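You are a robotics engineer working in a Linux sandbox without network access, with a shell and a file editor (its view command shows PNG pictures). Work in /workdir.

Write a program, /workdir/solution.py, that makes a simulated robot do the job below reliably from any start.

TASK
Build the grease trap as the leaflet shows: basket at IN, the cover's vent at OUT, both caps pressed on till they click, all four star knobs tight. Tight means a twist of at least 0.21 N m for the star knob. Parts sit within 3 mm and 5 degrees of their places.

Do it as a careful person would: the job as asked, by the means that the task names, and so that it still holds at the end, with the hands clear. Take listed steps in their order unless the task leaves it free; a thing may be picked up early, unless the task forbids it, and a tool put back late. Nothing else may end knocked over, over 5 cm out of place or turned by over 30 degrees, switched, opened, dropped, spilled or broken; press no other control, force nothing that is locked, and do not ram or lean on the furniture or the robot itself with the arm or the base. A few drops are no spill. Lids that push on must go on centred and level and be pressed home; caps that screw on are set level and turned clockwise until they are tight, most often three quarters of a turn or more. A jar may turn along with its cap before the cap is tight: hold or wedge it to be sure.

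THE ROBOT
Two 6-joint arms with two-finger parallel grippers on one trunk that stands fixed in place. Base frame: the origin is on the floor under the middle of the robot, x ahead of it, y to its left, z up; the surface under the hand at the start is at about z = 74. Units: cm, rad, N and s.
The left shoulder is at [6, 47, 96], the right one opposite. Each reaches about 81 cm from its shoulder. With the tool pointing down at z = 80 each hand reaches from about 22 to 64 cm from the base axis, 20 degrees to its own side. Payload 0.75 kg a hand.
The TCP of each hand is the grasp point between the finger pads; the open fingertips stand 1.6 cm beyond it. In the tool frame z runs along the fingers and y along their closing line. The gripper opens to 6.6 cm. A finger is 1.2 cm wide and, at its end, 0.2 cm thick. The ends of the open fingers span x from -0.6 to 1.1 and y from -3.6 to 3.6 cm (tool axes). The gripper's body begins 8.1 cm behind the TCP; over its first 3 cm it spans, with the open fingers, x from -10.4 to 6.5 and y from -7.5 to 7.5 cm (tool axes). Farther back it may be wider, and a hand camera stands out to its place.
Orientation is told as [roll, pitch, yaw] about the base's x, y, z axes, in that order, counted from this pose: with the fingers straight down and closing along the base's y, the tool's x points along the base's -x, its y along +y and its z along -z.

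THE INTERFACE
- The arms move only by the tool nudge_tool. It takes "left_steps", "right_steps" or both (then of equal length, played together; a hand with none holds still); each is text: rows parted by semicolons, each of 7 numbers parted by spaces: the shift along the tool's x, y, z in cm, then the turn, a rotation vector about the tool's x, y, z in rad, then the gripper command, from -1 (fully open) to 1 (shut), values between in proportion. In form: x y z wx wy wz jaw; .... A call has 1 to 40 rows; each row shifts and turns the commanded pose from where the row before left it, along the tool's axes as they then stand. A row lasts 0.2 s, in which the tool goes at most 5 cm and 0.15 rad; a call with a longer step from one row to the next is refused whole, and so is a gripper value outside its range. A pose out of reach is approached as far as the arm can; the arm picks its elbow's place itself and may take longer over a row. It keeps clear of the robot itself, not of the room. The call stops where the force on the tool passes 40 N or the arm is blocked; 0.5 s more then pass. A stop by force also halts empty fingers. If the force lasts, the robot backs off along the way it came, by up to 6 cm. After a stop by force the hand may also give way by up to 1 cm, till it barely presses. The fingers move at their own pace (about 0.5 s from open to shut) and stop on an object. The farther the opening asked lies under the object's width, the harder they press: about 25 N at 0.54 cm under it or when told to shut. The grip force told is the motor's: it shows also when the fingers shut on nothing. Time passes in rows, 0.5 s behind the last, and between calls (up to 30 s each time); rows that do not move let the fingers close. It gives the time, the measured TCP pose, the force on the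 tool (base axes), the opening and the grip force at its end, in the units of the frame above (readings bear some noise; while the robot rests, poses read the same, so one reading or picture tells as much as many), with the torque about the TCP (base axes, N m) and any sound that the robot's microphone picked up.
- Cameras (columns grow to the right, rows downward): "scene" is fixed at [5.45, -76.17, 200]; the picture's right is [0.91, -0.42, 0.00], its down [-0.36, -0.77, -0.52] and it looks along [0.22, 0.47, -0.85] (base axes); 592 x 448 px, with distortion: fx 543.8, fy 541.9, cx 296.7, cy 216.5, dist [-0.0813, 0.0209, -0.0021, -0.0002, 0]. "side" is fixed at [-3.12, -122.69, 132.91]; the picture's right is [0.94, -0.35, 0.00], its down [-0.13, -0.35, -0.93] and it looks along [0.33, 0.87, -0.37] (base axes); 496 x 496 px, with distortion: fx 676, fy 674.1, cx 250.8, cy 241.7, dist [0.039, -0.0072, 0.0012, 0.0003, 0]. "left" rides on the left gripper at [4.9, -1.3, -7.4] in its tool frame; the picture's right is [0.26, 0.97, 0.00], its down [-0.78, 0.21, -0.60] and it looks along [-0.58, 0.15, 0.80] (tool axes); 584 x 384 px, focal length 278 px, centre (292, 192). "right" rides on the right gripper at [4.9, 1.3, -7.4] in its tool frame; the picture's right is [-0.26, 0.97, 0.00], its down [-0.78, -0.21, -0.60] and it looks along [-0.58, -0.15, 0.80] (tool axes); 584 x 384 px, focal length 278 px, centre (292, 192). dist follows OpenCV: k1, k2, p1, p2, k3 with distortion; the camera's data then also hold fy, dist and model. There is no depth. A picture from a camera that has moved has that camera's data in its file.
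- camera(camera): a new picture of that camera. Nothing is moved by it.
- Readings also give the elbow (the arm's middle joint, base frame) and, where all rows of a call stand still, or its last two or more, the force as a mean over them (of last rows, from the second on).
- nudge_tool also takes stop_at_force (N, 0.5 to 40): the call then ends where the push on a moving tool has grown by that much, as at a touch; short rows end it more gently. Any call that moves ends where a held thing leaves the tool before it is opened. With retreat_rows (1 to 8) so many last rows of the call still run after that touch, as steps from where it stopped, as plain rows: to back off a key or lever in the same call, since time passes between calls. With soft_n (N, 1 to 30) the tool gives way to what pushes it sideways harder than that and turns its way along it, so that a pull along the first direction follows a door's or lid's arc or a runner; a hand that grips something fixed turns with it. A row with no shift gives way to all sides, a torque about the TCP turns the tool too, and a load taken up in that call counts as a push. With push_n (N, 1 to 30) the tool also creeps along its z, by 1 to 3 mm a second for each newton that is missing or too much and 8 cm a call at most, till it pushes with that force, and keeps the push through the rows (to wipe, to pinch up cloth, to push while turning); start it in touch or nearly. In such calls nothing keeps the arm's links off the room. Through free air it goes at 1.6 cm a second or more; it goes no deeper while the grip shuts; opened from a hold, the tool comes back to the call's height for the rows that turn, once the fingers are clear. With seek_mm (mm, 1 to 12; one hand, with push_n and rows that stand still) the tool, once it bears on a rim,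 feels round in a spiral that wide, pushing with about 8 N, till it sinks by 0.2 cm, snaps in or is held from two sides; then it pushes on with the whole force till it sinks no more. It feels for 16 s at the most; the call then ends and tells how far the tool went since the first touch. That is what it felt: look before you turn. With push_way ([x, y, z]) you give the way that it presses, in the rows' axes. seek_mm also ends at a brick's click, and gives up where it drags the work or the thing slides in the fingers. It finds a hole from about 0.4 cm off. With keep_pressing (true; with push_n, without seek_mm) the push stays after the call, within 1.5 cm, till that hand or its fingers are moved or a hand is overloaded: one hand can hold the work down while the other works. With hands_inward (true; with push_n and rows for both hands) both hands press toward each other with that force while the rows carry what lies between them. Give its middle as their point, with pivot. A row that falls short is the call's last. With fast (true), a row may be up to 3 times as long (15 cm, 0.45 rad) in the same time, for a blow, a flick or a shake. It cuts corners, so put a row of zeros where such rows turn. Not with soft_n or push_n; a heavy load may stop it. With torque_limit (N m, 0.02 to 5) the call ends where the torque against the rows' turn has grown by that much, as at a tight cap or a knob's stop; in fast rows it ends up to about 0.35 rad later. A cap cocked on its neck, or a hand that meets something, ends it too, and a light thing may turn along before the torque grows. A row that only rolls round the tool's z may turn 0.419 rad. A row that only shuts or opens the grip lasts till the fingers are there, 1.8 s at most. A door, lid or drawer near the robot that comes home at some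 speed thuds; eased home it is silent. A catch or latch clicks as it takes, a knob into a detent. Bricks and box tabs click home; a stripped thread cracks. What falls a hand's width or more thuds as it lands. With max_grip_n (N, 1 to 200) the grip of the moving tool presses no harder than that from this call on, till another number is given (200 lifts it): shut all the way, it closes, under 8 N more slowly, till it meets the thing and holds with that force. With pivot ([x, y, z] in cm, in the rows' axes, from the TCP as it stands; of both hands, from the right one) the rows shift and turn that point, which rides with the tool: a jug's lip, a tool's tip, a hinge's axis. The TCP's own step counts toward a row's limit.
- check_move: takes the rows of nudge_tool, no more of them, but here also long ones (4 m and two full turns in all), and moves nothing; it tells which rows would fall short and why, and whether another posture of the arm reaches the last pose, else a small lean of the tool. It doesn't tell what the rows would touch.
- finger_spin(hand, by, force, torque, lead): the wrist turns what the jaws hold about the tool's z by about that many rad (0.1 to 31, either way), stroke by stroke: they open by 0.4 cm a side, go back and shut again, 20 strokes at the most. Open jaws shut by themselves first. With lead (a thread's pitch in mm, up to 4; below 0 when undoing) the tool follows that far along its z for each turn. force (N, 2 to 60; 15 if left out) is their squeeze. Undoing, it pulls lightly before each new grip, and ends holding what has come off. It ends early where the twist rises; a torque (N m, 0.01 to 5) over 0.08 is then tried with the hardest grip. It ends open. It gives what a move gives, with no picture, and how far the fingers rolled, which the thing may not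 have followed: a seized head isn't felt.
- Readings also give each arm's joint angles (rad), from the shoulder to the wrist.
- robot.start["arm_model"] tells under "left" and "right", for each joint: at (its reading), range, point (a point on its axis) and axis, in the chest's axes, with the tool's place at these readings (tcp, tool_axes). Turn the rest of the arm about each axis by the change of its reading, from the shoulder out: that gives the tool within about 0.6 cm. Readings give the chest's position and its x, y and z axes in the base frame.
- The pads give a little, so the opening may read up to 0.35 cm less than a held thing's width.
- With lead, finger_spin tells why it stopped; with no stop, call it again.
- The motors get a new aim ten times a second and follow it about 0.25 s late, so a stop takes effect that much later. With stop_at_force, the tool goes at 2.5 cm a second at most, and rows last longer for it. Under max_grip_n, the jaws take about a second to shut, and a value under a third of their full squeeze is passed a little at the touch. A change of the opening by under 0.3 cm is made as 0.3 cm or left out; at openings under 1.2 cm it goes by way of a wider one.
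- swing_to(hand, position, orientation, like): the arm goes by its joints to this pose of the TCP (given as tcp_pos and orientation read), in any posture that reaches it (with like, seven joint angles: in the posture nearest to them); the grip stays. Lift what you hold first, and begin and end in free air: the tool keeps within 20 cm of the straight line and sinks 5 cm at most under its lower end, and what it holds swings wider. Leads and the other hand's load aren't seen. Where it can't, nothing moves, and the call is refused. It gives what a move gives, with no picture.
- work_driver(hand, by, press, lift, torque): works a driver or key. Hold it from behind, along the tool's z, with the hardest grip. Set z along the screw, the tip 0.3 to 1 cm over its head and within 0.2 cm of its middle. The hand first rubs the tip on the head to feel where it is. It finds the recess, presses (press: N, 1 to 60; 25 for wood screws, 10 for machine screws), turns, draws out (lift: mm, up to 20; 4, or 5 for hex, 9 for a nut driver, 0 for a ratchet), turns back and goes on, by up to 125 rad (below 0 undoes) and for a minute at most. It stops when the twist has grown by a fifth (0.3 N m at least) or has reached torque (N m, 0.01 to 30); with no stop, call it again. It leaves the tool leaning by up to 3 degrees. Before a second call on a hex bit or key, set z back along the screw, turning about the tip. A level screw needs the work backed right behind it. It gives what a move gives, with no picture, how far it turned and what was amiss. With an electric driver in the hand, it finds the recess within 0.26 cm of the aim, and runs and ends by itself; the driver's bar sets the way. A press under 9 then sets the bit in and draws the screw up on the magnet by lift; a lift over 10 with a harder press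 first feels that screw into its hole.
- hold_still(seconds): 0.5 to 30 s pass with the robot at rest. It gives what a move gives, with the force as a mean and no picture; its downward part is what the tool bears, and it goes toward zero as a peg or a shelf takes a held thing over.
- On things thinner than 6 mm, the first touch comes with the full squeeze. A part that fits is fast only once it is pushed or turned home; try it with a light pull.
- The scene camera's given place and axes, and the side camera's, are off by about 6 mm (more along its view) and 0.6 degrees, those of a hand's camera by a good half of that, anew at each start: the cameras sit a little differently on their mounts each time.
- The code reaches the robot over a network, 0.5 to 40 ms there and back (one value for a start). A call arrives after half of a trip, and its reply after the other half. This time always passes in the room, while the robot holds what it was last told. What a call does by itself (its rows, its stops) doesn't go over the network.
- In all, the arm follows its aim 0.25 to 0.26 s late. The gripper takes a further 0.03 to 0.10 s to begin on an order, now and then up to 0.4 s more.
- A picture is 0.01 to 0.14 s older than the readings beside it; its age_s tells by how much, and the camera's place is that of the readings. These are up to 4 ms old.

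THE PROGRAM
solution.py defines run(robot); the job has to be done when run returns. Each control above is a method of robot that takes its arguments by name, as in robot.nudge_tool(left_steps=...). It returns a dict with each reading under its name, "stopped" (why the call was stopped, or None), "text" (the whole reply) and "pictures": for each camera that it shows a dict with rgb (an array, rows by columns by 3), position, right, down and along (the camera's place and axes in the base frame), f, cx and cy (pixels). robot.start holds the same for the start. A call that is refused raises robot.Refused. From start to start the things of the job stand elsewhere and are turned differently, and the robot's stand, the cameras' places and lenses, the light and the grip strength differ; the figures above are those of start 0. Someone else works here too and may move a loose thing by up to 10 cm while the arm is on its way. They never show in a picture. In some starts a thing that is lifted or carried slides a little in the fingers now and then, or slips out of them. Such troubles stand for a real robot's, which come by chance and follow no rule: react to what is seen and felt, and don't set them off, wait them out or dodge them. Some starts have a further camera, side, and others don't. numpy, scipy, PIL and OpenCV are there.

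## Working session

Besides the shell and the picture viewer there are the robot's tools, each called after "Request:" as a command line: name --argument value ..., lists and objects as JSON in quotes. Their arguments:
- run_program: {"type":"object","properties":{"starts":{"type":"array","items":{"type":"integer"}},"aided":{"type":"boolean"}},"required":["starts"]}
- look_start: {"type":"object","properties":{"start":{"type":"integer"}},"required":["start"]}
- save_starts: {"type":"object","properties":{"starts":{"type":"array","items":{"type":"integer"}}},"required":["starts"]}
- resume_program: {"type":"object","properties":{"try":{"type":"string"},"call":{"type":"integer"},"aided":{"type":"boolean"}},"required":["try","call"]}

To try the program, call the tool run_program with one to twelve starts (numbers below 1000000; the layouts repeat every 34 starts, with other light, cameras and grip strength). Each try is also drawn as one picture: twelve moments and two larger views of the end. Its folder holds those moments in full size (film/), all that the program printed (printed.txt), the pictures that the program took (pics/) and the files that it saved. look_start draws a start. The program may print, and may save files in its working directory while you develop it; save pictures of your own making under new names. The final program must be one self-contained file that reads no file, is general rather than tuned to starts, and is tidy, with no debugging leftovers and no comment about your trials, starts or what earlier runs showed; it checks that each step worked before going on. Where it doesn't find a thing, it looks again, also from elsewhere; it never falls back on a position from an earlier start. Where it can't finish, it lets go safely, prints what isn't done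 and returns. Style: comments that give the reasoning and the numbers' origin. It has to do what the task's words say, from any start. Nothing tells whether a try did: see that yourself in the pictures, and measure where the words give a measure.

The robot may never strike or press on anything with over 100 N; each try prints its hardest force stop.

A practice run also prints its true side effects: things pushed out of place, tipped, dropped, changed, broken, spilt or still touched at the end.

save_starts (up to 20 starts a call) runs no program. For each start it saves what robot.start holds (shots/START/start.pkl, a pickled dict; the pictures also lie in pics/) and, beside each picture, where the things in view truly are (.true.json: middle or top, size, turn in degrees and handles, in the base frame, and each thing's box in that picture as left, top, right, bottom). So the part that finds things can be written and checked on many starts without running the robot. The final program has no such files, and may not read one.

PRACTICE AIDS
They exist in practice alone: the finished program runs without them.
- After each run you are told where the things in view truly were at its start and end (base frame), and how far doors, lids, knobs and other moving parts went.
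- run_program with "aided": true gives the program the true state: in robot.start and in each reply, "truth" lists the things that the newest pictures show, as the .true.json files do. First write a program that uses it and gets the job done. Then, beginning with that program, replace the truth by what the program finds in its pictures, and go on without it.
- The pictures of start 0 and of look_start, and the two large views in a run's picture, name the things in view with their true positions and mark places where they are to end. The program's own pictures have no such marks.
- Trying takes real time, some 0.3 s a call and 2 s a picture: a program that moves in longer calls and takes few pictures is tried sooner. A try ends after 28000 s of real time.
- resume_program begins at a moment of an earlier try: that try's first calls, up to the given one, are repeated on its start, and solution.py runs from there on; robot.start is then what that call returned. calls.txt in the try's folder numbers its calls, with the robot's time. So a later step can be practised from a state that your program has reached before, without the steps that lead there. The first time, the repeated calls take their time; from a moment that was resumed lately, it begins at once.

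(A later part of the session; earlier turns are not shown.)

```bash
cd /workdir && cat dev/head.txt && cat dev/m9_plan.py && cat dev/ma_station.py
```

```text
"""Build the grease trap as its leaflet shows.

The arms first calibrate themselves on the tank and find the kit by laying measured shapes on their cameras'
pictures. For each step of the leaflet the tank is drawn to where the arms reach it, one hand brings the part
while the other one's camera watches, and the result is checked by sight, sound or twist before going on.
"""
from m8_world import *
# ======================================================================================
# Planning: which grasp serves both where a part lies and where it has to go, and where the tank should stand.
# ======================================================================================
BACK = 4.5                                      # the hand comes in and leaves along its fingers, from this far
LEANEST = 58 * DEG                              # a hand that leans farther comes too near the table


class Step:
    """A part and its seat in the tank's frame. Counted from there upward, it first meets its guides at `mouth`
    and is clear of the tank at `clear`. A knob is turned clockwise by `twist` to start its thread."""

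    def __init__(self, name, x, y, z, mouth, clear, twist=0.0):
        self.name, self.seat, self.mouth, self.clear = name, shift(x, y, z), mouth, clear
        self.turns = [np.eye(4), turn(-twist * Z)] if twist else [np.eye(4)]
        count = 12 if twist else KINDS[name].turns
        self.seats = np.array([self.seat @ turn(Z * k * 2 * np.pi / count) for k in range(count)])


COVER = Step("cover", 0, 0, RIM, 1.4, 3.5)
KNOBS = [Step("star knob", x, y, RIM + LID, 0.9, 2.8, twist=0.6) for x, y in STUDS]
# In the leaflet's order.
STEPS = [Step("basket", CRADLE, 0, 0.2, 12.6, 14.3),
         *(Step(name, x, 0, 0.2, 12.6, 15.0) for name, x in zip(("weir plate", "scum plate") * 2, SLOTS)),
         Step("inlet pipe", -NOTCH, 0, 6.2, 6.6, 8.4), Step("outlet tee", NOTCH, 0, 6.2, 6.6, 13.0),
         Step("rodding cap", VENT, 0, 10.1, 0.7, 4.0), COVER, *KNOBS, Step("vent cap", VENT, 0, RIM + 0.85, 1.0, 2.8)]


def pinches(points, closings, along, width, most, beyond=(0.0,), cost=0.0):
    """Grasps that close on a point along one of these axes. The fingers point `along`, leaned by up to `most`
    degrees round the closing axis, and the point lies so many cm beyond the TCP. The first of each is best."""
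    grasps = []
    for point, closing, lean, depth, s in product(points, closings, np.arange(-most, most + 1, 7.5), beyond, BOTH):
        z = rot(closing * lean * DEG) @ along
        grasps.append((frame(np.c_[np.cross(s * closing, z), s * closing, z], point - depth * z), width,
                       cost + 0.06 * norm(np.subtract(point, points[0])) + 0.6 * abs(depth - beyond[0])))
    return grasps


def bar_pinches(points, across, width, height, beyond):
    """Grasps on a level bar. For more reach the hand may roll round the bar and pinch it corner to corner."""
    rolls = [(roll, rot(np.cross(across, Z) * roll)) for roll in np.array([0, -10, 10, -20, 20, -30, 30]) * DEG]
    return [grasp for roll, R in rolls
            for grasp in pinches(points, [R @ across], R @ -Z, width * np.cos(roll) + height * abs(np.sin(roll)),
                                 45, [beyond], 2.5 * abs(roll))]


def round_z(count, start=0.0):
    return [rot(Z * (start + k * np.pi / count)) @ X for k in range(count)]


class Grasps:
    """Tool poses in a part's frame, with the width that the fingers meet and what speaks against each."""

    def __init__(self, name, grasps, spare=1.5):
        poses, widths, costs = (np.array(column) for column in zip(*grasps))
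        openings = np.minimum(widths + spare, OPEN)
        balls = np.array([placed(hand_balls(opening), pose) for opening, pose in zip(openings, poses)])
        gaps = -SHAPES[name].depth(balls[..., :3].reshape(-1, 3)).reshape(len(poses), -1) - balls[..., 3]
        free = gaps.min(1) > 0.2                # the open hand has to fit round the part itself
        self.poses, self.widths, self.costs, self.openings, self.balls = (
            a[free] for a in (poses, widths, costs, openings, balls))


TOP_EDGE = pinches([(0, y, 11.3) for y in (0, -2, 2, -4, 4)], [X], -Z, 0.4, 45, [0.2])
GRASPS = {
    # By an end wall or, where the hand has to lean lengthwise to reach it, across a side wall and its flange.
    "tank": Grasps("tank", [grasp for x, y in product(BOTH, BOTH)
                            for grasp in pinches([(x * NOTCH, y * 4.9, 11.6)], [X], -Z, 0.3, 30, [0.2])
                            + pinches([(x * 7.5, y * 8.79, 12.6)], [Y], -Z, 2.18, 45, [0.3], 0.6)], 1.8),
    "closed tank": Grasps("closed tank", bar_pinches([(0, 0, RIM + 3.5)], Y, 1.36, 1.05, 0.0)),
    "basket": Grasps("basket", bar_pinches([(0, y, 11.25) for y in (0, -2, 2)], X, 1.2, 1.1, 0.3)
                     + pinches([(0, s * 5.35, 8.0) for s in BOTH], [Y], -Z, 0.3, 135, [0.6], 0.5)),
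    "weir plate": Grasps("weir plate", TOP_EDGE, 1.4),
    "scum plate": Grasps("scum plate", TOP_EDGE, 1.4),
    "inlet pipe": Grasps("inlet pipe", pinches([(0, y, 5.5) for y in (0, -1, 1)], [X], -Z, 1.1, 45, [0.7, 1.0])
                         + pinches([(x, 0, 2.6) for x in (-1.8, 1.8)], [Y], -Z, 3.2, 180, [0.3, 0.9], 0.6)),
    "outlet tee": Grasps("outlet tee",
                         pinches([(RISER, 0, z) for z in (2.6, 3.6, 1.0)], [Y], -Z, 3.2, 180, [0.2, 0.8])
                         + pinches([(0, y, 5.5) for y in (0, -1.6, 1.6)], [X], -Z, 1.1, 90, [0.7])
                         + pinches([(RISER, 0, z) for z in (-1.0, -3.0)], round_z(8), -Z, 3.2, 180, [0.5], 0.3)),
    # A small part that has tumbled is taken from the side or from below.
    "rodding cap": Grasps("rodding cap", pinches([(0, 0, 1.55)], round_z(6), -Z, 3.66, 105, [0.9, 1.15])
                          + pinches([(0, 0, 1.1)], round_z(6), Z, 3.66, 45, [1.15])),
    "vent cap": Grasps("vent cap", pinches([(0, 0, 0.95)], round_z(6), -Z, 2.84, 105, [0.9, 1.1, 1.3])
                       + pinches([(0, 0, 0.55)], round_z(6), Z, 2.84, 45, [1.2])),
    # A hand that leans by more than 23 degrees finds the stud poorly.
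    "star knob": Grasps("star knob", [
        (pose, width, cost + np.clip(12 * (0.92 + pose[2, 2]), 0, 2.2)) for pose, width, cost in
        pinches([(0, 0, 1.1)], round_z(3, np.pi / 6), -Z, 2.75, 45, [0.8, 1.0, 1.2])
        + pinches([(0, 0, 0.75)], round_z(3), Z, 3.0, 135, [1.25], 0.3)]),
    "cover": Grasps("cover", bar_pinches([(0.1, 0, 3.5)], Y, 1.36, 1.05, 0.0)),
}


class Planner(World):
    def grasp_costs(self, arm, thing, poses, rise, chosen=None):
        """For a thing at each of these poses, the cost of each grasp as far as the arm's reach decides:
        it has to come in along the fingers and to rise this far. Infinite where it cannot."""
        grasps = GRASPS[thing.name]
        tools = poses[:, None] @ grasps.poses[slice(None) if chosen is None else chosen]
        lean = np.arccos(np.clip(-tools[..., 2, 2], -1, 1))
        costs = np.full(lean.shape, np.inf)
        steep = lean < LEANEST
        tools = tools[steep]
        margin = np.min([arm.margin(T) for T in (tools, tools @ shift(-BACK * Z), shift(rise * Z) @ tools)], 0)
        costs[steep] = np.where(margin > 0.02, 0.9 * lean[steep] ** 2 + 2.5 * np.maximum(0.3 - margin, 0)
                                + 0.04 * np.abs(arm.joints(tools)[:, 5]), np.inf)
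        return costs

    def crowding(self, thing, pose, chosen, others):
        """What it costs that the open hand comes near to other things in these grasps; infinite if it meets one."""
        grasps = GRASPS[thing.name]
        balls = placed(grasps.balls[chosen].reshape(-1, 4), pose).reshape(len(chosen), -1, 4)
        back = np.pad(-(pose @ grasps.poses[chosen])[:, None, :3, 2], ((0, 0), (0, 0), (0, 1)))
        gaps = self.gaps(np.concatenate([balls + cm * back for cm in (0, 1.5, BACK)], 1), others)
        least = gaps.min(1)
        costs = 12 * (np.maximum(1 - gaps, 0) ** 2).mean(1) + 2 * np.maximum(0.5 - least, 0)
        return np.where(least > 0.08, costs, np.inf)

    def usable(self, arm, thing, poses, rise, chosen=None):
        """The whole cost of each grasp for the thing at each of these poses."""
        costs, others = self.grasp_costs(arm, thing, poses, rise, chosen), self.others(thing)
        index = np.arange(costs.shape[1]) if chosen is None else np.asarray(chosen)
        for pose, row in zip(poses, costs):
            reached = np.flatnonzero(np.isfinite(row))
            if len(reached):
                row[reached] += self.crowding(thing, pose, index[reached], others)
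        return costs

    def rise_for(self, thing):
        """How far a thing has to be lifted to come free."""
        heights = np.arange(1.5, 15, 1.0)
        gaps = self.gaps(placed(thing.kind.balls, np.array([shift(h * Z) @ thing.pose for h in heights])),
                         self.others(thing)).min(1)
        return heights[np.argmax(gaps > min(0.9, gaps.max() - 0.01))]

    def own_costs(self, thing):
        """What speaks against each grasp in itself, and for being like one that has failed."""
        grasps = GRASPS[thing.name]
        return grasps.costs + sum(1.5 * np.exp(-np.linalg.norm(grasps.poses - grasps.poses[k], axis=(1, 2)) ** 2 / 2)
                                  for k in thing.misses)

    def choose(self, step, without=()):
        """The loose part for a step that is easiest to take."""
        def cost(thing):
            return min((self.usable(arm, thing, thing.pose[None], 3.0)[0] + self.own_costs(thing)).min()
                       for arm in self.arms)

        loose = [thing for thing in self.named(step.name) if thing not in without]
        return min(loose, key=cost) if len(loose) > 1 else loose[0]

    def plan(self, thing, step):
        """The next move of a part: (arm, grasp, pose to put it at, whether that is its seat in the tank).
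        Where no grasp serves at both ends, the part is first set down so that it can be taken anew."""
        own, goals, best = self.own_costs(thing), self.tank.pose @ step.seats, (np.inf,)
        takes = {arm: self.usable(arm, thing, thing.pose[None], self.rise_for(thing))[0] + own for arm in self.arms}
        puts = {arm: 1.5 * np.max([self.usable(arm, thing, goals @ way, step.clear) for way in step.turns], 0)
                for arm in self.arms}
        for arm in self.arms:
            costs = takes[arm] + puts[arm]
            goal, grasp = np.unravel_index(np.argmin(costs), costs.shape)
            best = min(best, (costs[goal, grasp], arm, grasp, goals[goal], True), key=lambda plan: plan[0])
        if best[0] > 2.6 and "plate" not in thing.name:             # a plate does not stand by itself
            best = min(best, self.plan_stop(thing, takes, {arm: puts[arm].min(0) + own for arm in self.arms}),
                       key=lambda plan: plan[0])
        if best[0] > 14:
            raise Setback(f"no grasp reaches the {thing.name} and its place")
        return best[1:]

    def resting_places(self, thing, turns=1):
        """Poses in which a thing would lie steadily: on the table, on one board or on the cover.
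        Of those that are the same after 1 / turns of a turn, only one is given."""
        kind, others, rests = thing.kind, self.others(thing), [np.eye(4)]
        if thing.name == "outlet tee":
            rests = [rest for rest in kind.rests if abs(tilt_of(rest) - 58 * DEG) < 0.04 or abs(rest[2, 1]) > 0.9]
        elif kind.shape.radius < 3 and tilt_of(thing.pose) > 1:     # on its side, as a step toward standing
            rests += [shift(kind.shape.half[1] * Z) @ turn(s * np.pi / 2 * X) for s in BOTH]
        turned = np.array([turn(Z * yaw) @ rest for rest in rests
                           for yaw in np.arange(0, 2 * np.pi / turns - 0.01, np.pi / 6)])
        pitch = 3.0 if kind.shape.radius > 3 or len(rests) > 1 else 2.0
        poses = []
        for support in [None, *self.named("rack", "board", "closed tank")]:
            if support:
                top = support.shape.solids[0].corners.max(0)
                cells = np.mgrid[-top[0]:top[0]:pitch, -top[1]:top[1]:pitch, top[2]:top[2] + 1]
                spots = apply(support.pose, cells.reshape(3, -1).T)
            else:
                spots = np.mgrid[25:62:pitch, -60:60:pitch, TABLE:TABLE + 1].reshape(3, -1).T
            for spot in spots:
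                at = shift(spot) @ turned
                points = placed(kind.balls, at)[..., :3] - spot
                feet = spot + np.where(points[..., 2:] < 0.4, points, 0) * (0.2 if thing.name == "cover" else 1)
                if support:
                    inside = (top[:2] - np.abs(apply(inv(support.pose), feet)[..., :2])).min(-1)
                else:
                    inside = np.min([self.on_table(feet), *(-board.shape.depth(
                        apply(inv(board.pose), feet + 0.4 * Z).reshape(-1, 3)).reshape(len(at), -1)
                        for board in self.named("rack", "board"))], 0)
                poses += list(at[inside.min(1) > 1.0])
        poses = np.array(poses)
        balls = placed(kind.balls, poses)       # its underside is raised, so that the support does not count
        balls[..., 2] = np.maximum(balls[..., 2], balls[..., 2].min(1, keepdims=True) + 1.5)
        return poses[self.gaps(balls, others).min(1) > 1.3]

    def place_near(self, arm, wanted):
        """Where to set the held thing down: as wanted, unless it has shifted in the fingers too far for that."""
        def spare(poses):
            tools = poses @ inv(arm.hold)
            gaps = self.gaps(placed(hand_balls(arm.opening + 1.4), tools), self.others(arm.held)).min(-1)
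            return np.min([arm.margin(tools), arm.margin(shift(3 * Z) @ tools), gaps + 0.25], 0)

        if "plate" in arm.held.name or spare(wanted[None])[0] > -0.08:
            return wanted
        places = self.resting_places(arm.held)
        ways = np.linalg.norm((places - wanted)[:, :3] * [5, 5, 5, 1], axis=(1, 2))
        places = places[np.argsort(ways)[:1500]]
        return places[np.argmax(np.minimum(spare(places), 0.2))] if len(places) else wanted

    def on_table(self, points):
        """How far points lie inside the part of the table that is known for sure: where things have lain."""
        return -(points[..., :2] @ self.table[:, :2].T + self.table[:, 2]).max(-1)

    def plan_stop(self, thing, takes, puts):
        """The best place to set a thing down between a grasp that takes it and one that builds it in."""
        everywhere, best = self.resting_places(thing, thing.kind.turns if tilt_of(thing.pose) < 0.2 else 1), (np.inf,)
        for up, first, second in product(np.unique(everywhere[:, 2, :3].round(3) + 0.0, axis=0), takes, puts):
            places = everywhere[everywhere[:, 2, :3] @ up > 0.998]
            steep = -GRASPS[thing.name].poses[:, :3, 2] @ up > np.cos(LEANEST)
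            pairs = [(arm, costs, [k for k in np.argsort(costs) if steep[k] and costs[k] < np.inf][:60])
                     for arm, costs in ((first, takes[first]), (second, puts[second]))]
            if not all(chosen for _, _, chosen in pairs):
                continue
            hopes = sum((self.grasp_costs(arm, thing, places, 3.0, chosen) + costs[chosen]).min(1)
                        for arm, costs, chosen in pairs)
            hopes += 0.01 * np.linalg.norm(places[:, :3, 3] - thing.middle, axis=1)
            for k in np.argsort(hopes)[:40]:
                if hopes[k] + 1.0 < best[0]:
                    down, on = (self.usable(arm, thing, places[[k]], 3.0, chosen)[0] + costs[chosen]
                                for arm, costs, chosen in pairs)
                    stop = down.min() + on.min() + 1.0, first, pairs[0][2][np.argmin(down)], places[k], False
                    best = min(best, stop, key=lambda plan: plan[0])
        return best
from m9_plan import *
# ======================================================================================
# Stations. Neither arm reaches all over the tank from above, so the tank is drawn to where they do.
# ======================================================================================
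UPRIGHT_REACH = 56.5                            # from the shoulder, for a hand that turns a knob without leaning


def level_poses(places):
    """Poses on the table for rows of x, y and yaw."""
    poses = np.tile(np.eye(4), (len(places), 1, 1))
    poses[:, :3, :3] = Rotation.from_rotvec(np.outer(places[:, 2], Z)).as_matrix()
    poses[:, :3, 3] = np.c_[places[:, :2], np.full(len(places), STAND)]
    return poses


def place_of(T):
    return np.array([T[0, 3], T[1, 3], yaw_of(T)])


def haul(a, b):
    """How far the tank's ends travel between places."""
    return np.linalg.norm((b - a)[..., :2], axis=-1) + 13 * np.abs(wrap((b - a)[..., 2]))


class Stations(Planner):
    def leeway(self, places):
        """How far the tank at these places is from meeting a loose thing, or from leaving the table."""
        points = np.vstack([apply(thing.pose, thing.kind.balls[:, :3]) for thing in self.things
                            if thing is not self.tank and thing.seat is None])
        points = points[np.abs(points[:, 1]) < 36]
        half = np.c_[np.where(points[:, 2] > TABLE + 6, 15.6, 13), np.where(points[:, 2] > TABLE + 11, 9.9, 8)]
        poses = level_poses(places)
        gaps = [(np.abs((points - part[:, None, :3, 3]) @ part[:, :3, :2]) - half).max(2).min(1)
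                for part in np.array_split(poses, len(poses) // 200 + 1)]
        feet = placed(np.array([(x * 13, y * 8, 0, 0) for x, y in product(BOTH, BOTH)], float), poses)
        return np.minimum(np.concatenate(gaps) - 1.2, self.on_table(feet).min(1) + 1.0)

    def rate_stations(self):
        """List the places where the tank can stand, and what each step would cost with the tank there."""
        places = np.mgrid[33:60:1.5, -14:17:1.5, -np.pi:np.pi - 0.01:np.pi / 18].reshape(3, -1).T
        self.stations = places[self.leeway(places) > 0]
        things = []
        for step in STEPS:
            things.append(self.choose(step, things))
        self.station_costs = {step: self.rate(thing, step) for thing, step in zip(things, STEPS)}

    def rate(self, thing, step):
        poses = level_poses(self.stations)
        grasps, turns, seats = GRASPS[thing.name], thing.kind.turns, poses @ step.seat
        reach = np.min([np.linalg.norm(seats[:, :2, 3] - arm.shoulder[:2], axis=1) for arm in self.arms], 0)
        turning = (thing.name == "star knob") * np.interp(reach - UPRIGHT_REACH, (-2, 0, 0.1), (0, 0.3, 3.0))
        if thing.built_in:
            return 4 * turning
        alike = np.array([thing.pose @ turn(Z * k * 2 * np.pi / turns) for k in range(turns)])
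        own = grasps.costs + self.crowding(thing, self.tank.pose @ step.seat, np.arange(len(grasps.costs)),
                                           [(self.tank.shape, self.tank.pose)])
        fitting, best = np.flatnonzero(own < own.min() + (0.01 if turns > 2 else 2)), np.inf
        for arm in self.arms:
            takes = self.usable(arm, thing, alike, self.rise_for(thing)).min(0)
            # A part can be set down and taken anew, but there is little room for that where both arms reach.
            detour = 2.5 if np.isfinite(takes).any() and thing.name != "cover" else 5
            takes = own[fitting] + np.minimum(takes[fitting], np.inf if "plate" in thing.name else detour)
            good = np.argsort(takes)[:80]
            puts = np.vstack([self.grasp_costs(arm, thing, part, step.clear, fitting[good])
                              for part in np.array_split(seats, 8)])
            best = np.minimum(best, (1.5 * puts + takes[good]).min(1))
        beside = (np.abs(((thing.middle - poses[:, :3, 3])[:, None] @ poses[:, :3, :2])[:, 0]) - (13, 9.9)).max(1)
        best += 0.1 * np.maximum(9 - beside, 0) * (thing.middle[2] < TABLE + 8)        # the hand needs room by the part
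        return np.minimum(best + turning, 12)

    def best_station(self, costs):
        """Where the tank should go for steps with these costs, with at most one more move to come; None to stay."""
        def effort(a, b):
            return 1.3 + 0.03 * haul(a, b)

        places, here, totals = self.stations, place_of(self.tank.pose), costs.sum(1)
        for k in range(1, costs.shape[1]):
            tails = costs[:, k:].sum(1)
            later = np.argsort(tails)[:30]
            after = (effort(places[:, None], places[later]) + tails[later]).min(1)
            totals = np.minimum(totals, costs[:, :k].sum(1) + after)
        nearest, best = np.argmin(haul(here, places)), np.argmin(totals + effort(here, places))
        if haul(here, places[nearest]) > 3 or totals[best] + effort(here, places[best]) < totals[nearest]:
            return places[best]

    def in_handy_order(self, knobs):
        """These knobs' steps, beginning with the studs that are best reached as the tank stands."""
        knob, here = self.choose(knobs[0]), np.argmin(haul(place_of(self.tank.pose), self.stations))
        self.station_costs.update({step: self.rate(knob, step) for step in knobs})
        return sorted(knobs, key=lambda step: self.station_costs[step][here])

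    def station_for(self, thing, steps, test):
        """The best station for a part and the first of these steps at which the test raises no setback;
        None if the tank is there."""
        costs = np.array([self.rate(thing, steps[0]), *(self.station_costs[step] for step in steps[1:])]).T
        here, away = self.tank.pose, haul(place_of(self.tank.pose), self.stations)
        # A loose cover can ride up on its studs if the tank is drawn by it. So one knob is to follow it on the spot.
        if COVER in steps:
            costs[:, steps.index(COVER)] += 1.5 * np.min([self.station_costs[step] for step in KNOBS], 0)
        costs[:, 0] += 6 * (away > away.min()) * self.cover_is_loose()
        for _ in range(8):
            goal = self.best_station(costs)
            self.set_tank(here if goal is None else level_poses(goal[None])[0])
            try:
                test()
                return goal
            except Setback as setback:
                # The stations round this one will hardly do, and those that promise no more are in doubt.
                apart = haul(place_of(self.tank.pose), self.stations)
                costs[:, 0] += 8 * (apart < 6) + 3 * (costs[:, 0] > costs[np.argmin(apart), 0] - 1)
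                reason = setback
            finally:
                self.set_tank(here)
        raise reason

    def way_to(self, goal):
        """Places of the tank, a cm apart, that lead to the goal: straight, or with a turn at a roomy spot."""
        here, ways = place_of(self.tank.pose), []
        for angle in wrap(goal[2] - here[2]) + np.array([-2 * np.pi, 0, 2 * np.pi]):
            end = np.r_[goal[:2], here[2] + angle]
            spots = np.mgrid[38:57:2.0, -10:13:2.0].reshape(2, -1).T
            if abs(angle) < 4.5:
                ways += [[here, end]] + [[here, np.r_[spot, here[2]], np.r_[spot, end[2]], end] for spot in spots]

        def filled(corners, every):
            return np.vstack([here, *(np.linspace(a, b, int(norm((b - a) * [1, 1, 13]) / every) + 2)[1:]
                                      for a, b in zip(corners, corners[1:]))])

        def cost(places):
            return (np.linalg.norm(np.diff(places, axis=0) * [1, 1, 13], axis=1).sum()
                    + 30 * np.maximum(0.5 - self.leeway(places), 0).sum())

        def strain(places):
            own = GRASPS[self.tank.name].costs
            best = np.min([self.grasp_costs(arm, self.tank, level_poses(places), 0) + own for arm in self.arms], (0, 2))
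            return 6 * np.clip(best - 0.7, 0, 4).sum()

        costs, best = [cost(filled(corners, 2.5)) for corners in ways], (np.inf,)
        for k in np.argsort(costs):
            if costs[k] < best[0]:
                best = min(best, (costs[k] + strain(filled(ways[k], 2.5)), k))
        return filled(ways[best[1]], 1.0)

    def best_pinch(self, places):
        """The arm and grasp that draw the tank farthest along these places, and through how many of them."""
        thing, poses, best = self.tank, level_poses(places), (-np.inf,)
        loose = [(other.shape, other.pose) for other in self.things if other is not thing and other.seat is None]
        # A pinch bears little torque. The table's friction acts on the tank as on a ring of 8 cm radius.
        drag = unit(np.gradient(places, axis=0) * [1, 1, 8])
        levers = (poses[:, None] @ GRASPS[thing.name].poses)[..., :2, 3] - places[:, None, :2]
        torques = np.abs(8 * drag[:, 2:] - levers[..., 0] * drag[:, 1:2] + levers[..., 1] * drag[:, :1])
        for arm in self.arms:
            first = self.usable(arm, thing, poses[:1], 0)[0] + self.own_costs(thing)
            chosen = np.flatnonzero(np.isfinite(first))
            if len(chosen):
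                costs = self.grasp_costs(arm, thing, poses, 0, chosen) + 0.06 * torques[:, chosen]
                costs += [self.crowding(thing, pose, chosen, loose) for pose in poses]
                # Each cm gained is worth a little, and arriving saves a new grasp.
                worth = (0.06 * np.arange(len(poses)) + (np.arange(len(poses)) == len(poses) - 1))[:, None]
                worth = worth - np.maximum.accumulate(costs) - 0.3 * first[chosen]
                worth[:min(3, len(poses) - 1)] = -np.inf
                last, k = np.unravel_index(np.argmax(worth), worth.shape)
                best = max(best, (worth[last, k], arm, chosen[k], last + 1), key=lambda pinch: pinch[0])
        if best[0] == -np.inf:
            raise Setback(f"neither hand can draw the {thing.name} on")
        return best[1:]
```

```bash
cd /workdir && cat dev/mb_handle.py dev/me_main.py
```

```text
from ma_station import *
# ======================================================================================
# Handling: locating a thing closely, taking it, drawing it along and setting it down.
# ======================================================================================
SEEN = 0.36                                     # right fits find 0.42 to 0.8 of the edges, wrong ones under 0.3
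TANK_SEEN = 0.31                                # many of the tank's edges lie in its shade


class Handler(Stations):
    def free_arms(self):
        return [arm for arm in self.arms if not arm.held]

    def close_views(self, thing):
        """Two pictures of where a thing should be, 30 degrees apart, from as near as shows all of it."""
        spot = thing.middle
        arm = min(self.free_arms(), key=lambda arm: norm(spot - arm.shoulder))
        distance = min(15 + 1.5 * thing.shape.radius, 35)
        self.make_way(arm, spot)
        first = self.look_down(arm, spot, distance, thing)
        return [first, self.look_down(arm, spot, distance, thing, first)]

    def floors(self, thing):
        """The heights at which a thing may lie."""
        on_cover = self.tank.name == "closed tank" and thing is not self.tank
        return [LYING] + [self.tank.pose[2, 3] + RIM + LID] * on_cover

    def besides(self, thing):
        """The things that stay where they are if this one is moved."""
        return self.others(thing, *(other for other in self.things if thing is self.tank and other.seat is not None))

    def recognise(self, thing, views, hint):
        """Set a thing's pose from pictures that show it about where the hint says. False if they do not."""
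        near, small = apply(hint, thing.shape.middle), thing.shape.radius < 3
        found = fit(thing.shape, hint, spread(0.5, 0.4, 2, 3), views, self.others(thing))
        others, floor = self.besides(thing), min(self.floors(thing), key=lambda floor: abs(floor - near[2]))
        if not found or found.share < 0.45 or small:        # small things fit almost anywhere, and either way up
            found = (find(thing.kind, views, others, near, hint, floor)
                     or find(thing.kind, views[::-1], others, near, None, floor) or found)
        if not found or found.share < (0.55 if small else TANK_SEEN if thing is self.tank else SEEN):
            return False
        # What lies about level does so exactly, unless the pictures clearly say otherwise.
        if tilt_of(found.pose) < 12 * DEG:
            loose, upright = (fit(thing.shape, T, spread(0.3, 0.3, tilt, 5), views, others) for T, tilt in (
                (found.pose, 3), (flat(*found.pose[:3, 3], yaw_of(found.pose)), 0.2)))
            found = upright if upright and loose and upright.score > 0.85 * loose.score else found
        self.set_pose(thing, found.pose)
        return True

    def locate(self, thing):
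        """Look at a thing where it should be; if it is not there, search the table from there outward."""
        if self.recognise(thing, self.close_views(thing), thing.pose):
            return
        last = thing.pose
        for view in self.sweep(self.free_arms(), thing.middle):
            for floor in self.floors(thing):
                found = find(thing.kind, [view], self.besides(thing), floor=floor)
                if found:
                    self.set_pose(thing, found.pose)
                    if self.recognise(thing, self.close_views(thing), thing.pose):
                        return
                    self.set_pose(thing, last)
        raise Setback(f"the {thing.name} is nowhere to be seen")

    def take(self, arm, thing, grasp):
        """Close the fingers on a thing, after a last look from just behind the grasp."""
        grasps = GRASPS[thing.name]
        grip, width = grasps.poses[grasp], grasps.widths[grasp]
        thing.misses.append(grasp)              # till it has worked
        self.make_way(arm, thing.middle)
        arm.jaw = grasps.openings[grasp]
        self.go(arm, thing.pose @ grip @ shift(-BACK * Z))
        found = fit(thing.shape, thing.pose, spread(0.2, 0.06, 0.5, 1.5), [self.picture(arm)], self.others(thing))
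        if not found or found.share < 0.3:      # from so near a dark part shows few of its edges
            raise Setback(f"the {thing.name} is no longer where it was")
        if thing is self.tank:
            self.set_tank(found.pose)
        else:
            thing.pose = found.pose
        tool = thing.pose @ grip
        arrived = arm.move(tool @ shift(-3.2 * Z), tool, pace=1.3)
        if arrived:
            arm.settle(tool, 0.12)
            arm.grip(0.0)
        if not arrived or not max(width - 0.45, 0.12) < arm.opening < width + 0.45:
            opening = arm.opening
            self.release(arm)
            raise Setback(f"the fingers missed the {thing.name}: they stand {opening:.1f} cm apart")
        thing.misses.pop()
        arm.held, arm.hold, arm.width, thing.seat = thing, inv(arm.tool) @ thing.pose, arm.opening, None
        arm.hold[1, 3] -= apply(arm.hold, grip[:3, 3])[1]           # the fingers draw it to their middle

    def lift(self, arm):
        """Raise the held thing till it is free, as far as the arm reaches."""
        if not arm.move_toward(shift(self.rise_for(arm.held) * Z) @ arm.tool, pace=1.3) or not arm.still_holds():
            raise Setback(f"the {arm.held.name} did not come up")

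    def release(self, arm):
        """Open the fingers by 0.7 cm a side, or by twice that if there is room, and draw them back."""
        arm.ease()
        thing, others, tool, arm.held = arm.held, self.others(), arm.tool, None
        if thing:
            self.set_pose(thing, level(thing.pose, STAND) if thing is self.tank else thing.pose)
        narrow, wide = np.minimum(arm.opening + np.array([1.4, 2.8]), OPEN)
        arm.grip(wide if self.gaps(placed(hand_balls(wide), tool), others).min() > 0.4 else narrow)
        if norm((arm.tool - tool)[:3, 3]) > 0.5:    # it was still pulling and has sprung aside, where a pad can hook on
            arm.settle(tool, 0.3)
        arm.move_toward(tool @ shift(-BACK * Z), pace=1.5)

    def drag(self, goal):
        """Draw the tank to a station by a wall or the cover's handle, with as many grasps as that needs."""
        tank = self.tank
        for hauls in range(0 if goal is None else 9):
            self.locate(tank)
            if haul(place_of(tank.pose), goal) < max(1.5, hauls) or hauls == 8:
                return
            places = self.way_to(goal)
            arm, grasp, count = self.best_pinch(places)
            self.go(self.other(arm), PARKED)
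            self.take(arm, tank, grasp)
            poses = shift((tank.pose[2, 3] - STAND) * Z) @ level_poses(places[1:count])
            tools = poses @ inv(level(tank.pose, tank.pose[2, 3])) @ arm.tool
            if arm.follow(arm.joints(tools), pace=1.5):
                arm.settle(tools[-1], 0.3)
            self.release(arm)
from md_knob import *
# ======================================================================================
# The job.
# ======================================================================================
TRIES = 9


class Builder(Inserter):
    def __init__(self, robot):
        super().__init__(robot)
        self.todo = list(STEPS)
        self.part = self.source = None          # the part of the step in hand, and where it was taken from
        self.doubts_cover = False               # whether the tank has been drawn by the loose cover

    def check(self, thing, step):
        """See how a part stands; one that is about its seat is measured against the tank."""
        def is_built_in():
            if thing.seat is not None and self.nearest_seat(thing, step)[1] < 1.5:
                self.confirm(thing, step, self.close_views(thing))
            return thing.built_in

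        if not is_built_in():
            self.locate(thing)
            is_built_in()

    def tank_is_hidden(self):
        """Under a cover that lies on it but is not in place, the tank can be neither seen nor pinched."""
        return any(cover.seat is not None for cover in self.named("cover"))

    def bring_tank(self, thing, test):
        """Draw the tank to where the step in hand can be done."""
        goal = self.station_for(thing, self.todo, test)
        self.doubts_cover = goal is not None and self.cover_is_loose() and not thing.built_in
        self.drag(goal)
        if self.doubts_cover:
            raise Setback("the loose cover has to be checked again")

    def reopen(self):
        """Go back to the cover's step, which begins with a look at how the cover lies."""
        self.part, self.source, self.doubts_cover = self.pieces.pop(), None, False
        self.part.built_in = False
        self.things.append(self.part)
        self.join_pieces()
        self.set_tank(level(self.tank.pose @ COVER.seat, STAND))
        self.todo.insert(0, COVER)

    def work(self, step):
        """Go on with a step from wherever it stands."""
        self.part = thing = self.part or self.choose(step)
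        for lap in range(6):
            arm = next((arm for arm in self.arms if arm.held), None)
            if not arm and not thing.built_in:
                self.check(thing, step)
            if thing.built_in:
                if step in KNOBS:
                    self.bring_tank(thing, lambda: stroke_range(self, thing))
                    Screwing(self, thing).finish()
                elif step.name.endswith("cap") and not thing.clicked:
                    self.press(thing)
                return self.absorb(thing)
            if arm:
                margins = [arm.margin(np.array([T, shift(step.clear * Z) @ T]) @ way @ inv(arm.hold)).min()
                           for T in self.tank.pose @ step.seats for way in step.turns]
                self.insert(arm, step, step.seats[np.argmax(np.reshape(margins, (len(step.seats), -1)).min(1))])
                continue
            if lap == 0 and not self.tank_is_hidden():      # later the part lies so as to suit the tank as it stands
                self.bring_tank(thing, lambda: self.plan(thing, step))
            arm, grasp, pose, final = self.plan(thing, step)
            self.take(arm, thing, grasp)
            self.source = thing.pose
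            self.lift(arm)
            if final:
                self.insert(arm, step, min(step.seats, key=lambda seat: norm(self.tank.pose @ seat - pose)))
            else:
                self.set_down(arm, pose)
        raise Setback(f"the {thing.name} keeps being set down")

    def recover(self, put_back):
        """After a setback: get the hands free of the things, and see where the tank now is."""
        for arm in self.arms:
            thing = arm.held
            if thing is self.tank or thing and not arm.still_holds():
                self.release(arm)
                if thing is not self.tank:
                    self.set_pose(thing, self.fallen(thing))
            elif thing:
                self.fit_held(arm, self.picture(arm))
                if self.nearest_seat(thing, self.todo[0])[1] < 0:
                    self.release(arm)
                    thing.clicked = arm.clicked
                    continue
                if thing.name == "star knob":
                    self.turn_back(arm)
                self.lift(arm)
                place = self.place_near(arm, self.source)
                self.go(arm, shift(4 * Z) @ place @ inv(arm.hold))
                if put_back:
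                    self.set_down(arm, place)
            elif self.room(arm, [arm.q])[0] < 1.0:
                self.release(arm)
        if not self.tank_is_hidden():
            self.locate(self.tank)
        if self.doubts_cover:
            self.reopen()

    def fallen(self, thing):
        """Where a thing comes to rest if it falls straight down."""
        poses = np.array([shift(-cm * Z) @ thing.pose for cm in np.arange(0, 50, 0.2)])
        gaps = self.gaps(placed(thing.kind.balls, poses), self.others(thing)).min(1)
        return poses[max(np.argmax(gaps < min(gaps[0], 0) - 0.25) - 2, 0)]

    def prepare(self):
        """Find the kit and rate the stations; if anything is amiss, begin anew."""
        for _ in range(3):
            try:
                self.look_round()
                return self.rate_stations()
            except MISHAPS as mishap:
                print(f"looking round: {mishap}")
                self.withdraw()
        raise Setback("the kit is not made out")

    def build(self):
        setbacks = dict.fromkeys(STEPS, 0)
        while self.todo:
            step = self.todo[0]
            try:
                if setbacks[step]:
                    self.recover(put_back=setbacks[step] % 2 == 0)
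                self.work(self.todo[0])
                self.todo, self.part, self.source = self.todo[1:], None, None
                if self.todo and self.todo[0] in KNOBS:             # the leaflet leaves their order free
                    self.todo[:-1] = self.in_handy_order(self.todo[:-1])
            except MISHAPS as mishap:
                print(f"{step.name}: {mishap}")
                setbacks[step] += 1
                if setbacks[step] == TRIES:
                    raise Setback(f"{TRIES} tries were in vain") from None

    def withdraw(self):
        """Put back what is still in a hand, and take both hands clear."""
        for arm in self.arms:
            for _ in range(3):
                try:
                    if arm.held:
                        self.recover(put_back=True)
                    self.go(arm, PARKED)
                    break
                except MISHAPS as mishap:
                    print(f"withdrawing the {arm.name} arm: {mishap}")


def run(robot):
    builder = Builder(robot)
    try:
        builder.prepare()
        builder.build()
        print("The grease trap is built.")
    except Setback as setback:
        print(f"Given up: {setback}. Not done: {', '.join(step.name for step in builder.todo)}.")
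    builder.withdraw()
```

```bash
cd /workdir && cat dev/mc_insert.py
```

```text
from mb_handle import *
# ======================================================================================
# Building in. The free hand's camera watches the part and the tank together, so that what the arms' readings
# are still off by drops out.
# ======================================================================================
# A pinched part can slide along the pads and swivel between them, but hardly move across them (tool axes).
SLIDE = np.diag(np.array([0.25, 0.12, 0.25, 0.8 * DEG, 3 * DEG, 0.8 * DEG]) ** 2)
# Larger slips are sought from these starting points, the smallest first.
SLIPS = [shift(0.6 * x, 0, 0.6 * z) @ turn(k * 8 * DEG * Y) for x, z, k in
         sorted(product(range(-4, 5), repeat=3), key=lambda slip: norm(np.multiply(slip, (1.4, 1, 1.2))))[:130]]
FIT_ERROR = spread(0.04, 0.04, 0.1, 0.1)        # no fit is better than the shapes are
SUNK = 0.78                                     # a knob stands 0.95 cm high on the stud's end, 0.6 on its thread


def carried(point, T):
    """How a small step about a point moves the pose T."""
    J = np.eye(6)
    J[:3, 3:] = np.cross(np.eye(3), T[:3, 3] - point).T
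    return J


def way_in(step, side):
    """A part's poses, told from its seat, from just over the mouth to just inside it.

    Sideways a plate has 1.5 mm of play, and a fitting's web in its notch 0.5 mm. So one corner goes in first, well
    off its side of the mouth, and is then pressed against that side while the other corner comes down."""
    if "plate" in step.name:
        tilted = turn(-side * 5 * DEG * X, about=(0, side * 7.55, 0))
        aside, depths = (-0.2, -0.2, 0.25, 0.25, 0.1), (-0.5, 0.65, 0.75, 0.9, 1.8)
    elif step.name in FITTINGS:                 # the groove meets the wall 0.6 cm before the web meets the notch
        tilted = turn(-side * 10 * DEG * X, about=(0, side * 1.8, 0.6))
        aside, depths = (-0.25, -0.25, 0.45, 0.35, 0.1), (-0.6, 1.0, 1.1, 1.4, 1.9)
    else:
        return [shift((step.mouth + 0.5) * Z), shift(max(step.mouth - 1.3, -0.3) * Z)]
    return [shift(0, side * y, step.mouth - depth) @ (tilted if k < 3 else np.eye(4))
            for k, (y, depth) in enumerate(zip(aside, depths))]


class Placing:
    """The last few cm of a held part's way to its seat. `watched` tells whether the other hand looks on."""

    def __init__(self, world, arm, step, seat):
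        self.world, self.arm, self.step, self.seat, self.watched = world, arm, step, seat, False

    def tool(self, offset):
        """The tool's pose that holds the part so far off its seat."""
        return self.world.tank.pose @ self.seat @ offset @ inv(self.arm.hold)

    @property
    def offset(self):
        return inv(self.world.tank.pose @ self.seat) @ self.arm.tool @ self.arm.hold

    @property
    def height(self):
        middle = self.arm.held.shape.middle
        return apply(self.offset, middle)[2] - middle[2]

    def views(self):
        return [self.world.picture(arm) for arm in (self.world.arms if self.watched else [self.arm])]

    def sight(self):
        self.world.sight(self.arm, self.watched)

    def slide_in(self):
        arm, step, tool = self.arm, self.step, self.tool
        self.sight()
        over, *way = max((way_in(step, side) for side in BOTH), key=lambda way: arm.margin(tool(way[0])))
        for _ in range(4):
            above = max(min(step.clear, self.height) - step.mouth - 0.5, 0)
            arm.move(tool(shift(above * Z) @ over), tool(over), pace=1.2)
            self.sight()
            arm.settle(tool(over), point=arm.hold[:3, 3])
            arm.clicked = False
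            if self.enter(way) and self.is_inside():
                break
            arm.move_toward(shift((step.mouth + 0.8 - self.height) * Z) @ arm.tool, pace=1.0, bound=True)
        else:
            raise Setback(f"the {step.name} does not go in")
        if step.mouth > 1.2:                    # a cap is as far down as it goes
            if self.height > 1.0:
                arm.move(tool(shift(0.6 * Z)), pace=1.2, stop_at_force=25)
            if self.height < 1.5:
                arm.move(tool(shift(-0.4 * Z)), pace=0.6, bound=True)
            if self.height > 0.3:
                arm.push(10)
            if self.height > 0.5:
                raise Setback(f"the {step.name} sticks {self.height:.1f} cm over its seat")

    def enter(self, way):
        """Go on into the mouth. True if the hand has got as low as it then should."""
        arm, step = self.arm, self.step
        arm.move(*(self.tool(offset) for offset in way), pace=0.6, bound=True)
        if step.name == "cover":
            if self.height > way[-1][2, 3] + 0.5:
                arm.push(6, seek_mm=6)
            return self.height < way[-1][2, 3] + 0.6
        if step.name.endswith("cap"):
            if not arm.clicked and self.height > step.mouth - 0.2:
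                arm.push(8, seek_mm=4)
            if self.height < step.mouth:
                arm.press_till_click()
            return arm.clicked or self.height < step.mouth - 0.35
        return self.height < step.mouth - 0.7

    def is_inside(self):
        """A part that has caught on the rim slides or swivels in the fingers, and the hand does not feel that."""
        step = self.step
        if step.mouth < 5:
            return True
        self.sight()
        corners = self.arm.held.shape.corners
        feet = corners[np.abs(corners[:, 2]) < 0.01]
        moves = apply(self.offset, feet) - feet
        return (np.abs(moves[:, :2]).max() < (0.7 if step.name == "basket" else 0.4)
                and moves[:, 2].max() < step.mouth - (1.1 if step.name in FITTINGS else 0.6))

    def find_stud(self):
        """The cover, by which the tank is now seen, has 1 mm of play on the studs."""
        world, views = self.world, self.views()
        world.register(views)
        found = fit(SHAPES["stud"], world.tank.pose @ self.seat, spread(0.08, 0.03, 0.2, 0.2), views, world.others())
        if found and found.share > SEEN:
            self.seat = flat(*(inv(world.tank.pose) @ found.pose)[:2, 3], self.seat[2, 3], yaw_of(self.seat))

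    def start_thread(self):
        """Get a knob onto its stud and start the thread.

        Within 1.2 mm of the stud's middle the knob sinks by 3.5 mm. The arm is not that exact, and the robot's
        own search drags the tank along. So the knob is dabbed on, each time where the bore is most likely to be
        by now, and the cameras tell where it has landed."""
        arm, mouth = self.arm, self.step.mouth
        self.find_stud()
        self.sight()
        arm.move(self.tool(shift((mouth + 1.2) * Z)), pace=1.2)
        self.sight()
        spots = np.mgrid[-0.4:0.41:0.04, -0.4:0.41:0.04].reshape(2, -1).T
        chances = np.exp(-0.5 * (spots ** 2).sum(1) / 0.09 ** 2)
        drift = np.zeros(2)
        for k in range(20):
            aim = spots[np.argmax(chances)]
            up, over, down = (arm.joints(self.tool(shift(*(aim - drift), mouth + z))) for z in (1.2, 0.4, -0.45))
            # Every joint comes from the same side each time, so that its friction errs alike and can be allowed for.
            way = np.where(down > over, 1, -1)
            arm.follow([over - way * np.maximum(np.abs(over - up), 0.007)], pace=0.9, bound=k > 0)
            arm.follow([over, down], pace=0.5)
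            self.sight()
            *landed, height = self.offset[:3, 3]
            if height > mouth + 0.5:
                raise Setback("something lies on the stud")
            if (height < SUNK or norm(landed) < 0.1) and self.catches(drift):
                return
            drift += (0.6 if k else 0.9) * np.clip(landed - aim, -0.3, 0.3)
            chances *= 1 - 0.8 * np.exp(-0.5 * ((spots - landed) ** 2).sum(1) / 0.09 ** 2)
        raise Setback("the knob does not go on its stud")

    def catches(self, drift):
        """Turn the knob back and forth under a light push. If it only sinks during that, do it once more."""
        arm, turned = self.arm, self.step.turns[-1]
        for _ in range(2):
            *landed, height = self.offset[:3, 3]
            pressed = shift(*(landed - drift), height - 0.4)
            arm.move(self.tool(pressed @ turn(0.15 * Z)), self.tool(pressed @ turned), pace=0.7, bound=True)
            self.sight()
            if self.offset[2, 3] > SUNK or norm(self.offset[:2, 3]) > 0.3 or tilt_of(self.offset) > 6 * DEG:
                break
            if height < SUNK:
                return True
        self.world.turn_back(arm)
        arm.move(shift((self.step.mouth + 1.0 - self.height) * Z) @ arm.tool, pace=0.9, bound=True)
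        self.sight()
        return False


class Inserter(Handler):
    def fit_held(self, arm, view):
        """Measure how the part sits in the fingers. None if the picture does not show that."""
        thing, tool, others, best = arm.held, arm.tool, self.others(arm.held), None
        slide = in_axes(SLIDE + np.diag([0, 0, 0, (0.4 * arm.hold[1, 2]) ** 2, 0, 0]), tool)
        holds, up = [arm.hold], arm.hold[:3, 2]
        if thing.shape.radius < 3:              # a small part may settle any way round, and a knob may spin
            slide += in_axes(spread(0, 0, 4, 8), tool @ arm.hold)
            holds += [arm.hold @ turn(s * 20 * DEG * Z) for s in BOTH if thing.name == "star knob"]
        elif arm.width > 2.5:                   # a pipe may spin about its axis
            axis, point = (Z, RISER * X) if thing.name == "outlet tee" else (X, 2.6 * Z)
            slide += in_axes(np.diag(np.r_[0, 0, 0, 1.5 * DEG * axis] ** 2), tool @ arm.hold)
            holds += [arm.hold @ turn(k * 7 * DEG * axis, about=point) for k in (-1, 1, -2, 2)]
        elif abs(up[1]) > 0.15:                 # a bar that is pinched corner to corner may roll till it lies flat
            holds += [turn(share * np.arcsin(up[1]) * unit(np.cross(Y, up))) @ arm.hold for share in (1, 0.5)]
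        for k, (slip, hold) in enumerate(product(SLIPS[:len(SLIPS) // len(holds)], holds)):
            T = tool @ slip @ hold
            J = carried(tool[:3, 3], T)
            found = fit(thing.shape, T, J @ slide @ J.T, [view], others, starts=24 if k else 48, keep=1 if k else 3)
            if found and (best is None or found.score > best.score + (0.1 * abs(best.score) if k else 0)):
                best = found
            if best and best.share > 0.6:
                break
        if best and best.share > SEEN:
            thing.pose, arm.hold = best.pose, inv(tool) @ best.pose
            return best

    def register(self, views):
        """Find the tank in these pictures, then correct each camera's pose by how it shows the tank."""
        shape, others, last = self.tank.shape, self.others(self.tank), level(self.tank.pose, STAND)
        found = fit(shape, last, spread(0.4, 0.1, 0.3, 1.2), views, others)
        if found and found.share < 0.45:        # it may have been nudged
            wider = fit(shape, last, spread(1.0, 0.1, 0.3, 3), views, others)
            found = wider if wider and wider.share > found.share + 0.08 else found
        shares = [found.share if found else 0]
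        for view in views if found and len(views) > 1 else ():
            own = fit(shape, found.pose, spread(0.15, 0.15, 0.2, 0.2), [view], others, starts=16)
            if own and own.share > SEEN:
                view.pose = found.pose @ inv(own.pose) @ view.pose
                shares.append(own.share)
        if max(shares) < TANK_SEEN:
            raise Setback("the tank is no longer where it was")
        self.set_tank(found.pose)

    def sight(self, arm, watched):
        """Measure the held part against the tank."""
        thing, tank, partner = arm.held, self.tank, self.other(arm)
        # The cover hides the tank, which the watching hand has seen before.
        own = self.picture(partner if watched and thing.name == "cover" else arm)
        held = self.fit_held(arm, own)
        if not held:
            raise Setback(f"the {thing.name} is not seen in the fingers")
        if thing.name == "cover":
            return
        # Unknown are steps of the part, of the tank, and of all that the other camera sees. Each fit narrows
        # them down, and so keeps the next one from settling on the wrong edges.
        poses = {thing: held.pose, tank: level(tank.pose, STAND)}
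        steps = np.zeros(18)
        cov = block_diag(held.cov + FIT_ERROR, spread(0.4, 0.1, 0.3, 1.2), spread(0.2, 0.2, 0.3, 0.3))
        one, none = np.eye(6), np.zeros((6, 6))
        sightings, seen = [(own, tank, np.c_[none, one, none])], []
        if watched:
            aside = self.picture(partner)
            sightings = [(aside, tank, np.c_[none, one, carried(held.pose[:3, 3], poses[tank])]), *sightings,
                         (aside, thing, np.c_[one, none, one])]
        for view, target, J in sightings:
            expected = moved(poses[target], J @ steps)
            found = fit(target.shape, expected, J @ cov @ J.T + FIT_ERROR, [view], self.others(target))
            if found and found.share > (TANK_SEEN if target is tank else SEEN):
                sure = loosened(found.info, FIT_ERROR)
                cov = np.linalg.inv(np.linalg.inv(cov) + J.T @ sure @ J)
                steps = steps + cov @ J.T @ sure @ step_to(expected, found.pose)
                seen.append(target)
        if tank not in seen:
            raise Setback("the tank is no longer where it was")
        arm.hold = inv(arm.tool) @ moved(held.pose, steps[:6])
        self.set_tank(moved(poses[tank], steps[6:12]))

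    def watch(self, arm, step, seat, tools):
        """Bring the other hand's camera to where it sees the mouth from aside, clear of these poses of the arm."""
        spot = apply(self.tank.pose @ seat, (step.mouth + 0.4) * Z)
        own = unit((spot - (tools[0] @ arm.mount)[:3, 3]) * [1, 1, 0])
        balls = arm.balls(arm.joints(tools)).reshape(-1, 4)

        def cost(ways, _):
            lean = np.arccos(-ways[:, 2])
            return 1.5 * np.abs(lean - 0.85) + 0.5 * np.abs(unit(ways * [1, 1, 0]) @ own)

        try:
            return self.look(self.other(arm), spot, min(18 + SHAPES[step.name].radius, 30), cost, keep_off=balls)
        except Setback:
            return None

    def turn_back(self, arm):
        """Undo the held knob by more than it has been turned: had its thread caught, it would lift the tank."""
        arm.move_toward(turn(1.0 * Z, about=(arm.tool @ arm.hold)[:3, 3]) @ arm.tool, pace=0.7, bound=True)

    def set_down(self, arm, pose):
        """Put the held thing down at a pose in which it rests."""
        thing = arm.held
        self.go(arm, shift(3 * Z) @ pose @ inv(arm.hold))
        self.fit_held(arm, self.picture(arm))
        tool = pose @ inv(arm.hold)
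        arm.move(shift(2.6 * Z) @ tool, shift(1.2 * Z) @ tool, pace=0.9)
        if arm.tool[2, 3] > tool[2, 3] + 1.75:  # it has missed its slot in the rack
            arm.push(6, seek_mm=6)
        arm.move(shift(-0.3 * Z) @ tool, pace=0.9, bound=True)
        self.release(arm)
        self.set_pose(thing, pose)

    def insert(self, arm, step, seat):
        """Build the held part in and let go of it."""
        thing, partner = arm.held, self.other(arm)
        job = Placing(self, arm, step, seat)
        if not self.fit_held(arm, self.picture(arm)):
            raise Setback(f"the {thing.name} is not seen in the fingers")
        tools = np.array([job.tool(shift(step.clear * Z)), job.tool(np.eye(4))])
        if arm.margin(tools).min() < -0.08:
            raise Setback(f"as it is held, the {thing.name} does not reach its place")
        view = self.watch(arm, step, seat, tools)
        if view:
            self.register([view])
        posture = partner.q
        self.go(arm, job.tool(shift((step.clear + 0.8) * Z)))       # it may have slipped lower on the way
        job.watched = view and (np.abs(partner.q - posture).max() < 0.05 or self.watch(arm, step, seat, tools))
        job.start_thread() if step.name == "star knob" else job.slide_in()
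        self.release(arm)
        thing.clicked = arm.clicked
        self.confirm(thing, step, job.views())

    def nearest_seat(self, thing, step):
        """The seat nearest to a part as it was last seen, and by how many cm it misses being in it."""
        seen, middle = inv(self.tank.pose) @ thing.pose, thing.shape.middle
        seat = min(step.seats, key=lambda seat: norm(seat - seen))
        off = apply(seen, middle) - apply(seat, middle)
        # A cap has yet to be pressed and a knob to be turned down. Nothing can stand lower than its seat.
        high = SUNK if step.name == "star knob" else step.mouth + 0.1 if step.name.endswith("cap") else 0.4
        aside = 1.5 if step.name == "cover" else 0.4        # it lies that low only on its studs, and may move the tank
        miss = max(norm(off[:2]) - aside, off[2] - high, 5 * (tilt_of(seen) - 8 * DEG))
        return flat(*seat[:2, 3], seen[2, 3], yaw_of(seen)) if step.name == "star knob" else seat, miss

    def confirm(self, thing, step, views):
        """Note whether these pictures show a part in its place, now that it has been let go."""
        if step.name != "cover":
            self.register(views)
        # The guides leave a part next to no play, but for a knob's turn; the cover has hidden the tank for a while.
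        cov = spread(*{"star knob": (0.12, 0.3, 2, 8), "cover": (0.3, 0.3, 1, 1)}.get(step.name, (0.12, 0.3, 0.5, 1)))
        found = fit(thing.shape, self.tank.pose @ self.nearest_seat(thing, step)[0], cov, views, self.others(thing))
        if found and found.share > SEEN:
            self.set_pose(thing, found.pose)
            seat, miss = self.nearest_seat(thing, step)
            if miss < 0:
                thing.seat, thing.built_in = seat, True
                self.set_tank(found.pose @ inv(seat) if step.name == "cover" else self.tank.pose)

    def press(self, cap):
        """Press a cap home with the shut fingertips."""
        spot = apply(cap.pose, cap.shape.corners[:, 2].max() * Z)
        tools = shift(spot) @ GAZES @ shift(-0.5, 0, -1.6)         # the middle of the fingers' ends
        free = self.gaps(placed(hand_balls(0.0), shift(0.3 * Z) @ tools), self.others(cap)).min(1) > 0.2
        costs = [np.where(free & (arm.margin(shift(3 * Z) @ tools) > 0.05) & (arm.margin(tools) > 0.05),
                          tools[:, 2, 2] + 0.01 * np.abs(arm.joints(tools)[:, 5]), np.inf) for arm in self.arms]
        k, best = np.unravel_index(np.argmin(costs), np.shape(costs))
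        if costs[k][best] == np.inf:
            raise Setback(f"neither hand reaches the {cap.name}")
        arm, tool = self.arms[k], tools[best]
        self.make_way(arm, spot)
        arm.grip(0.0)
        self.go(arm, shift(3 * Z) @ tool)
        arm.clicked = False
        arm.move(shift(1.0 * Z) @ tool, tool, pace=0.8)
        arm.press_till_click()
        cap.clicked = arm.clicked
        arm.move(shift(3 * Z) @ tool, pace=1.2)
        if not cap.clicked:
            raise Setback(f"the {cap.name} does not click")
```

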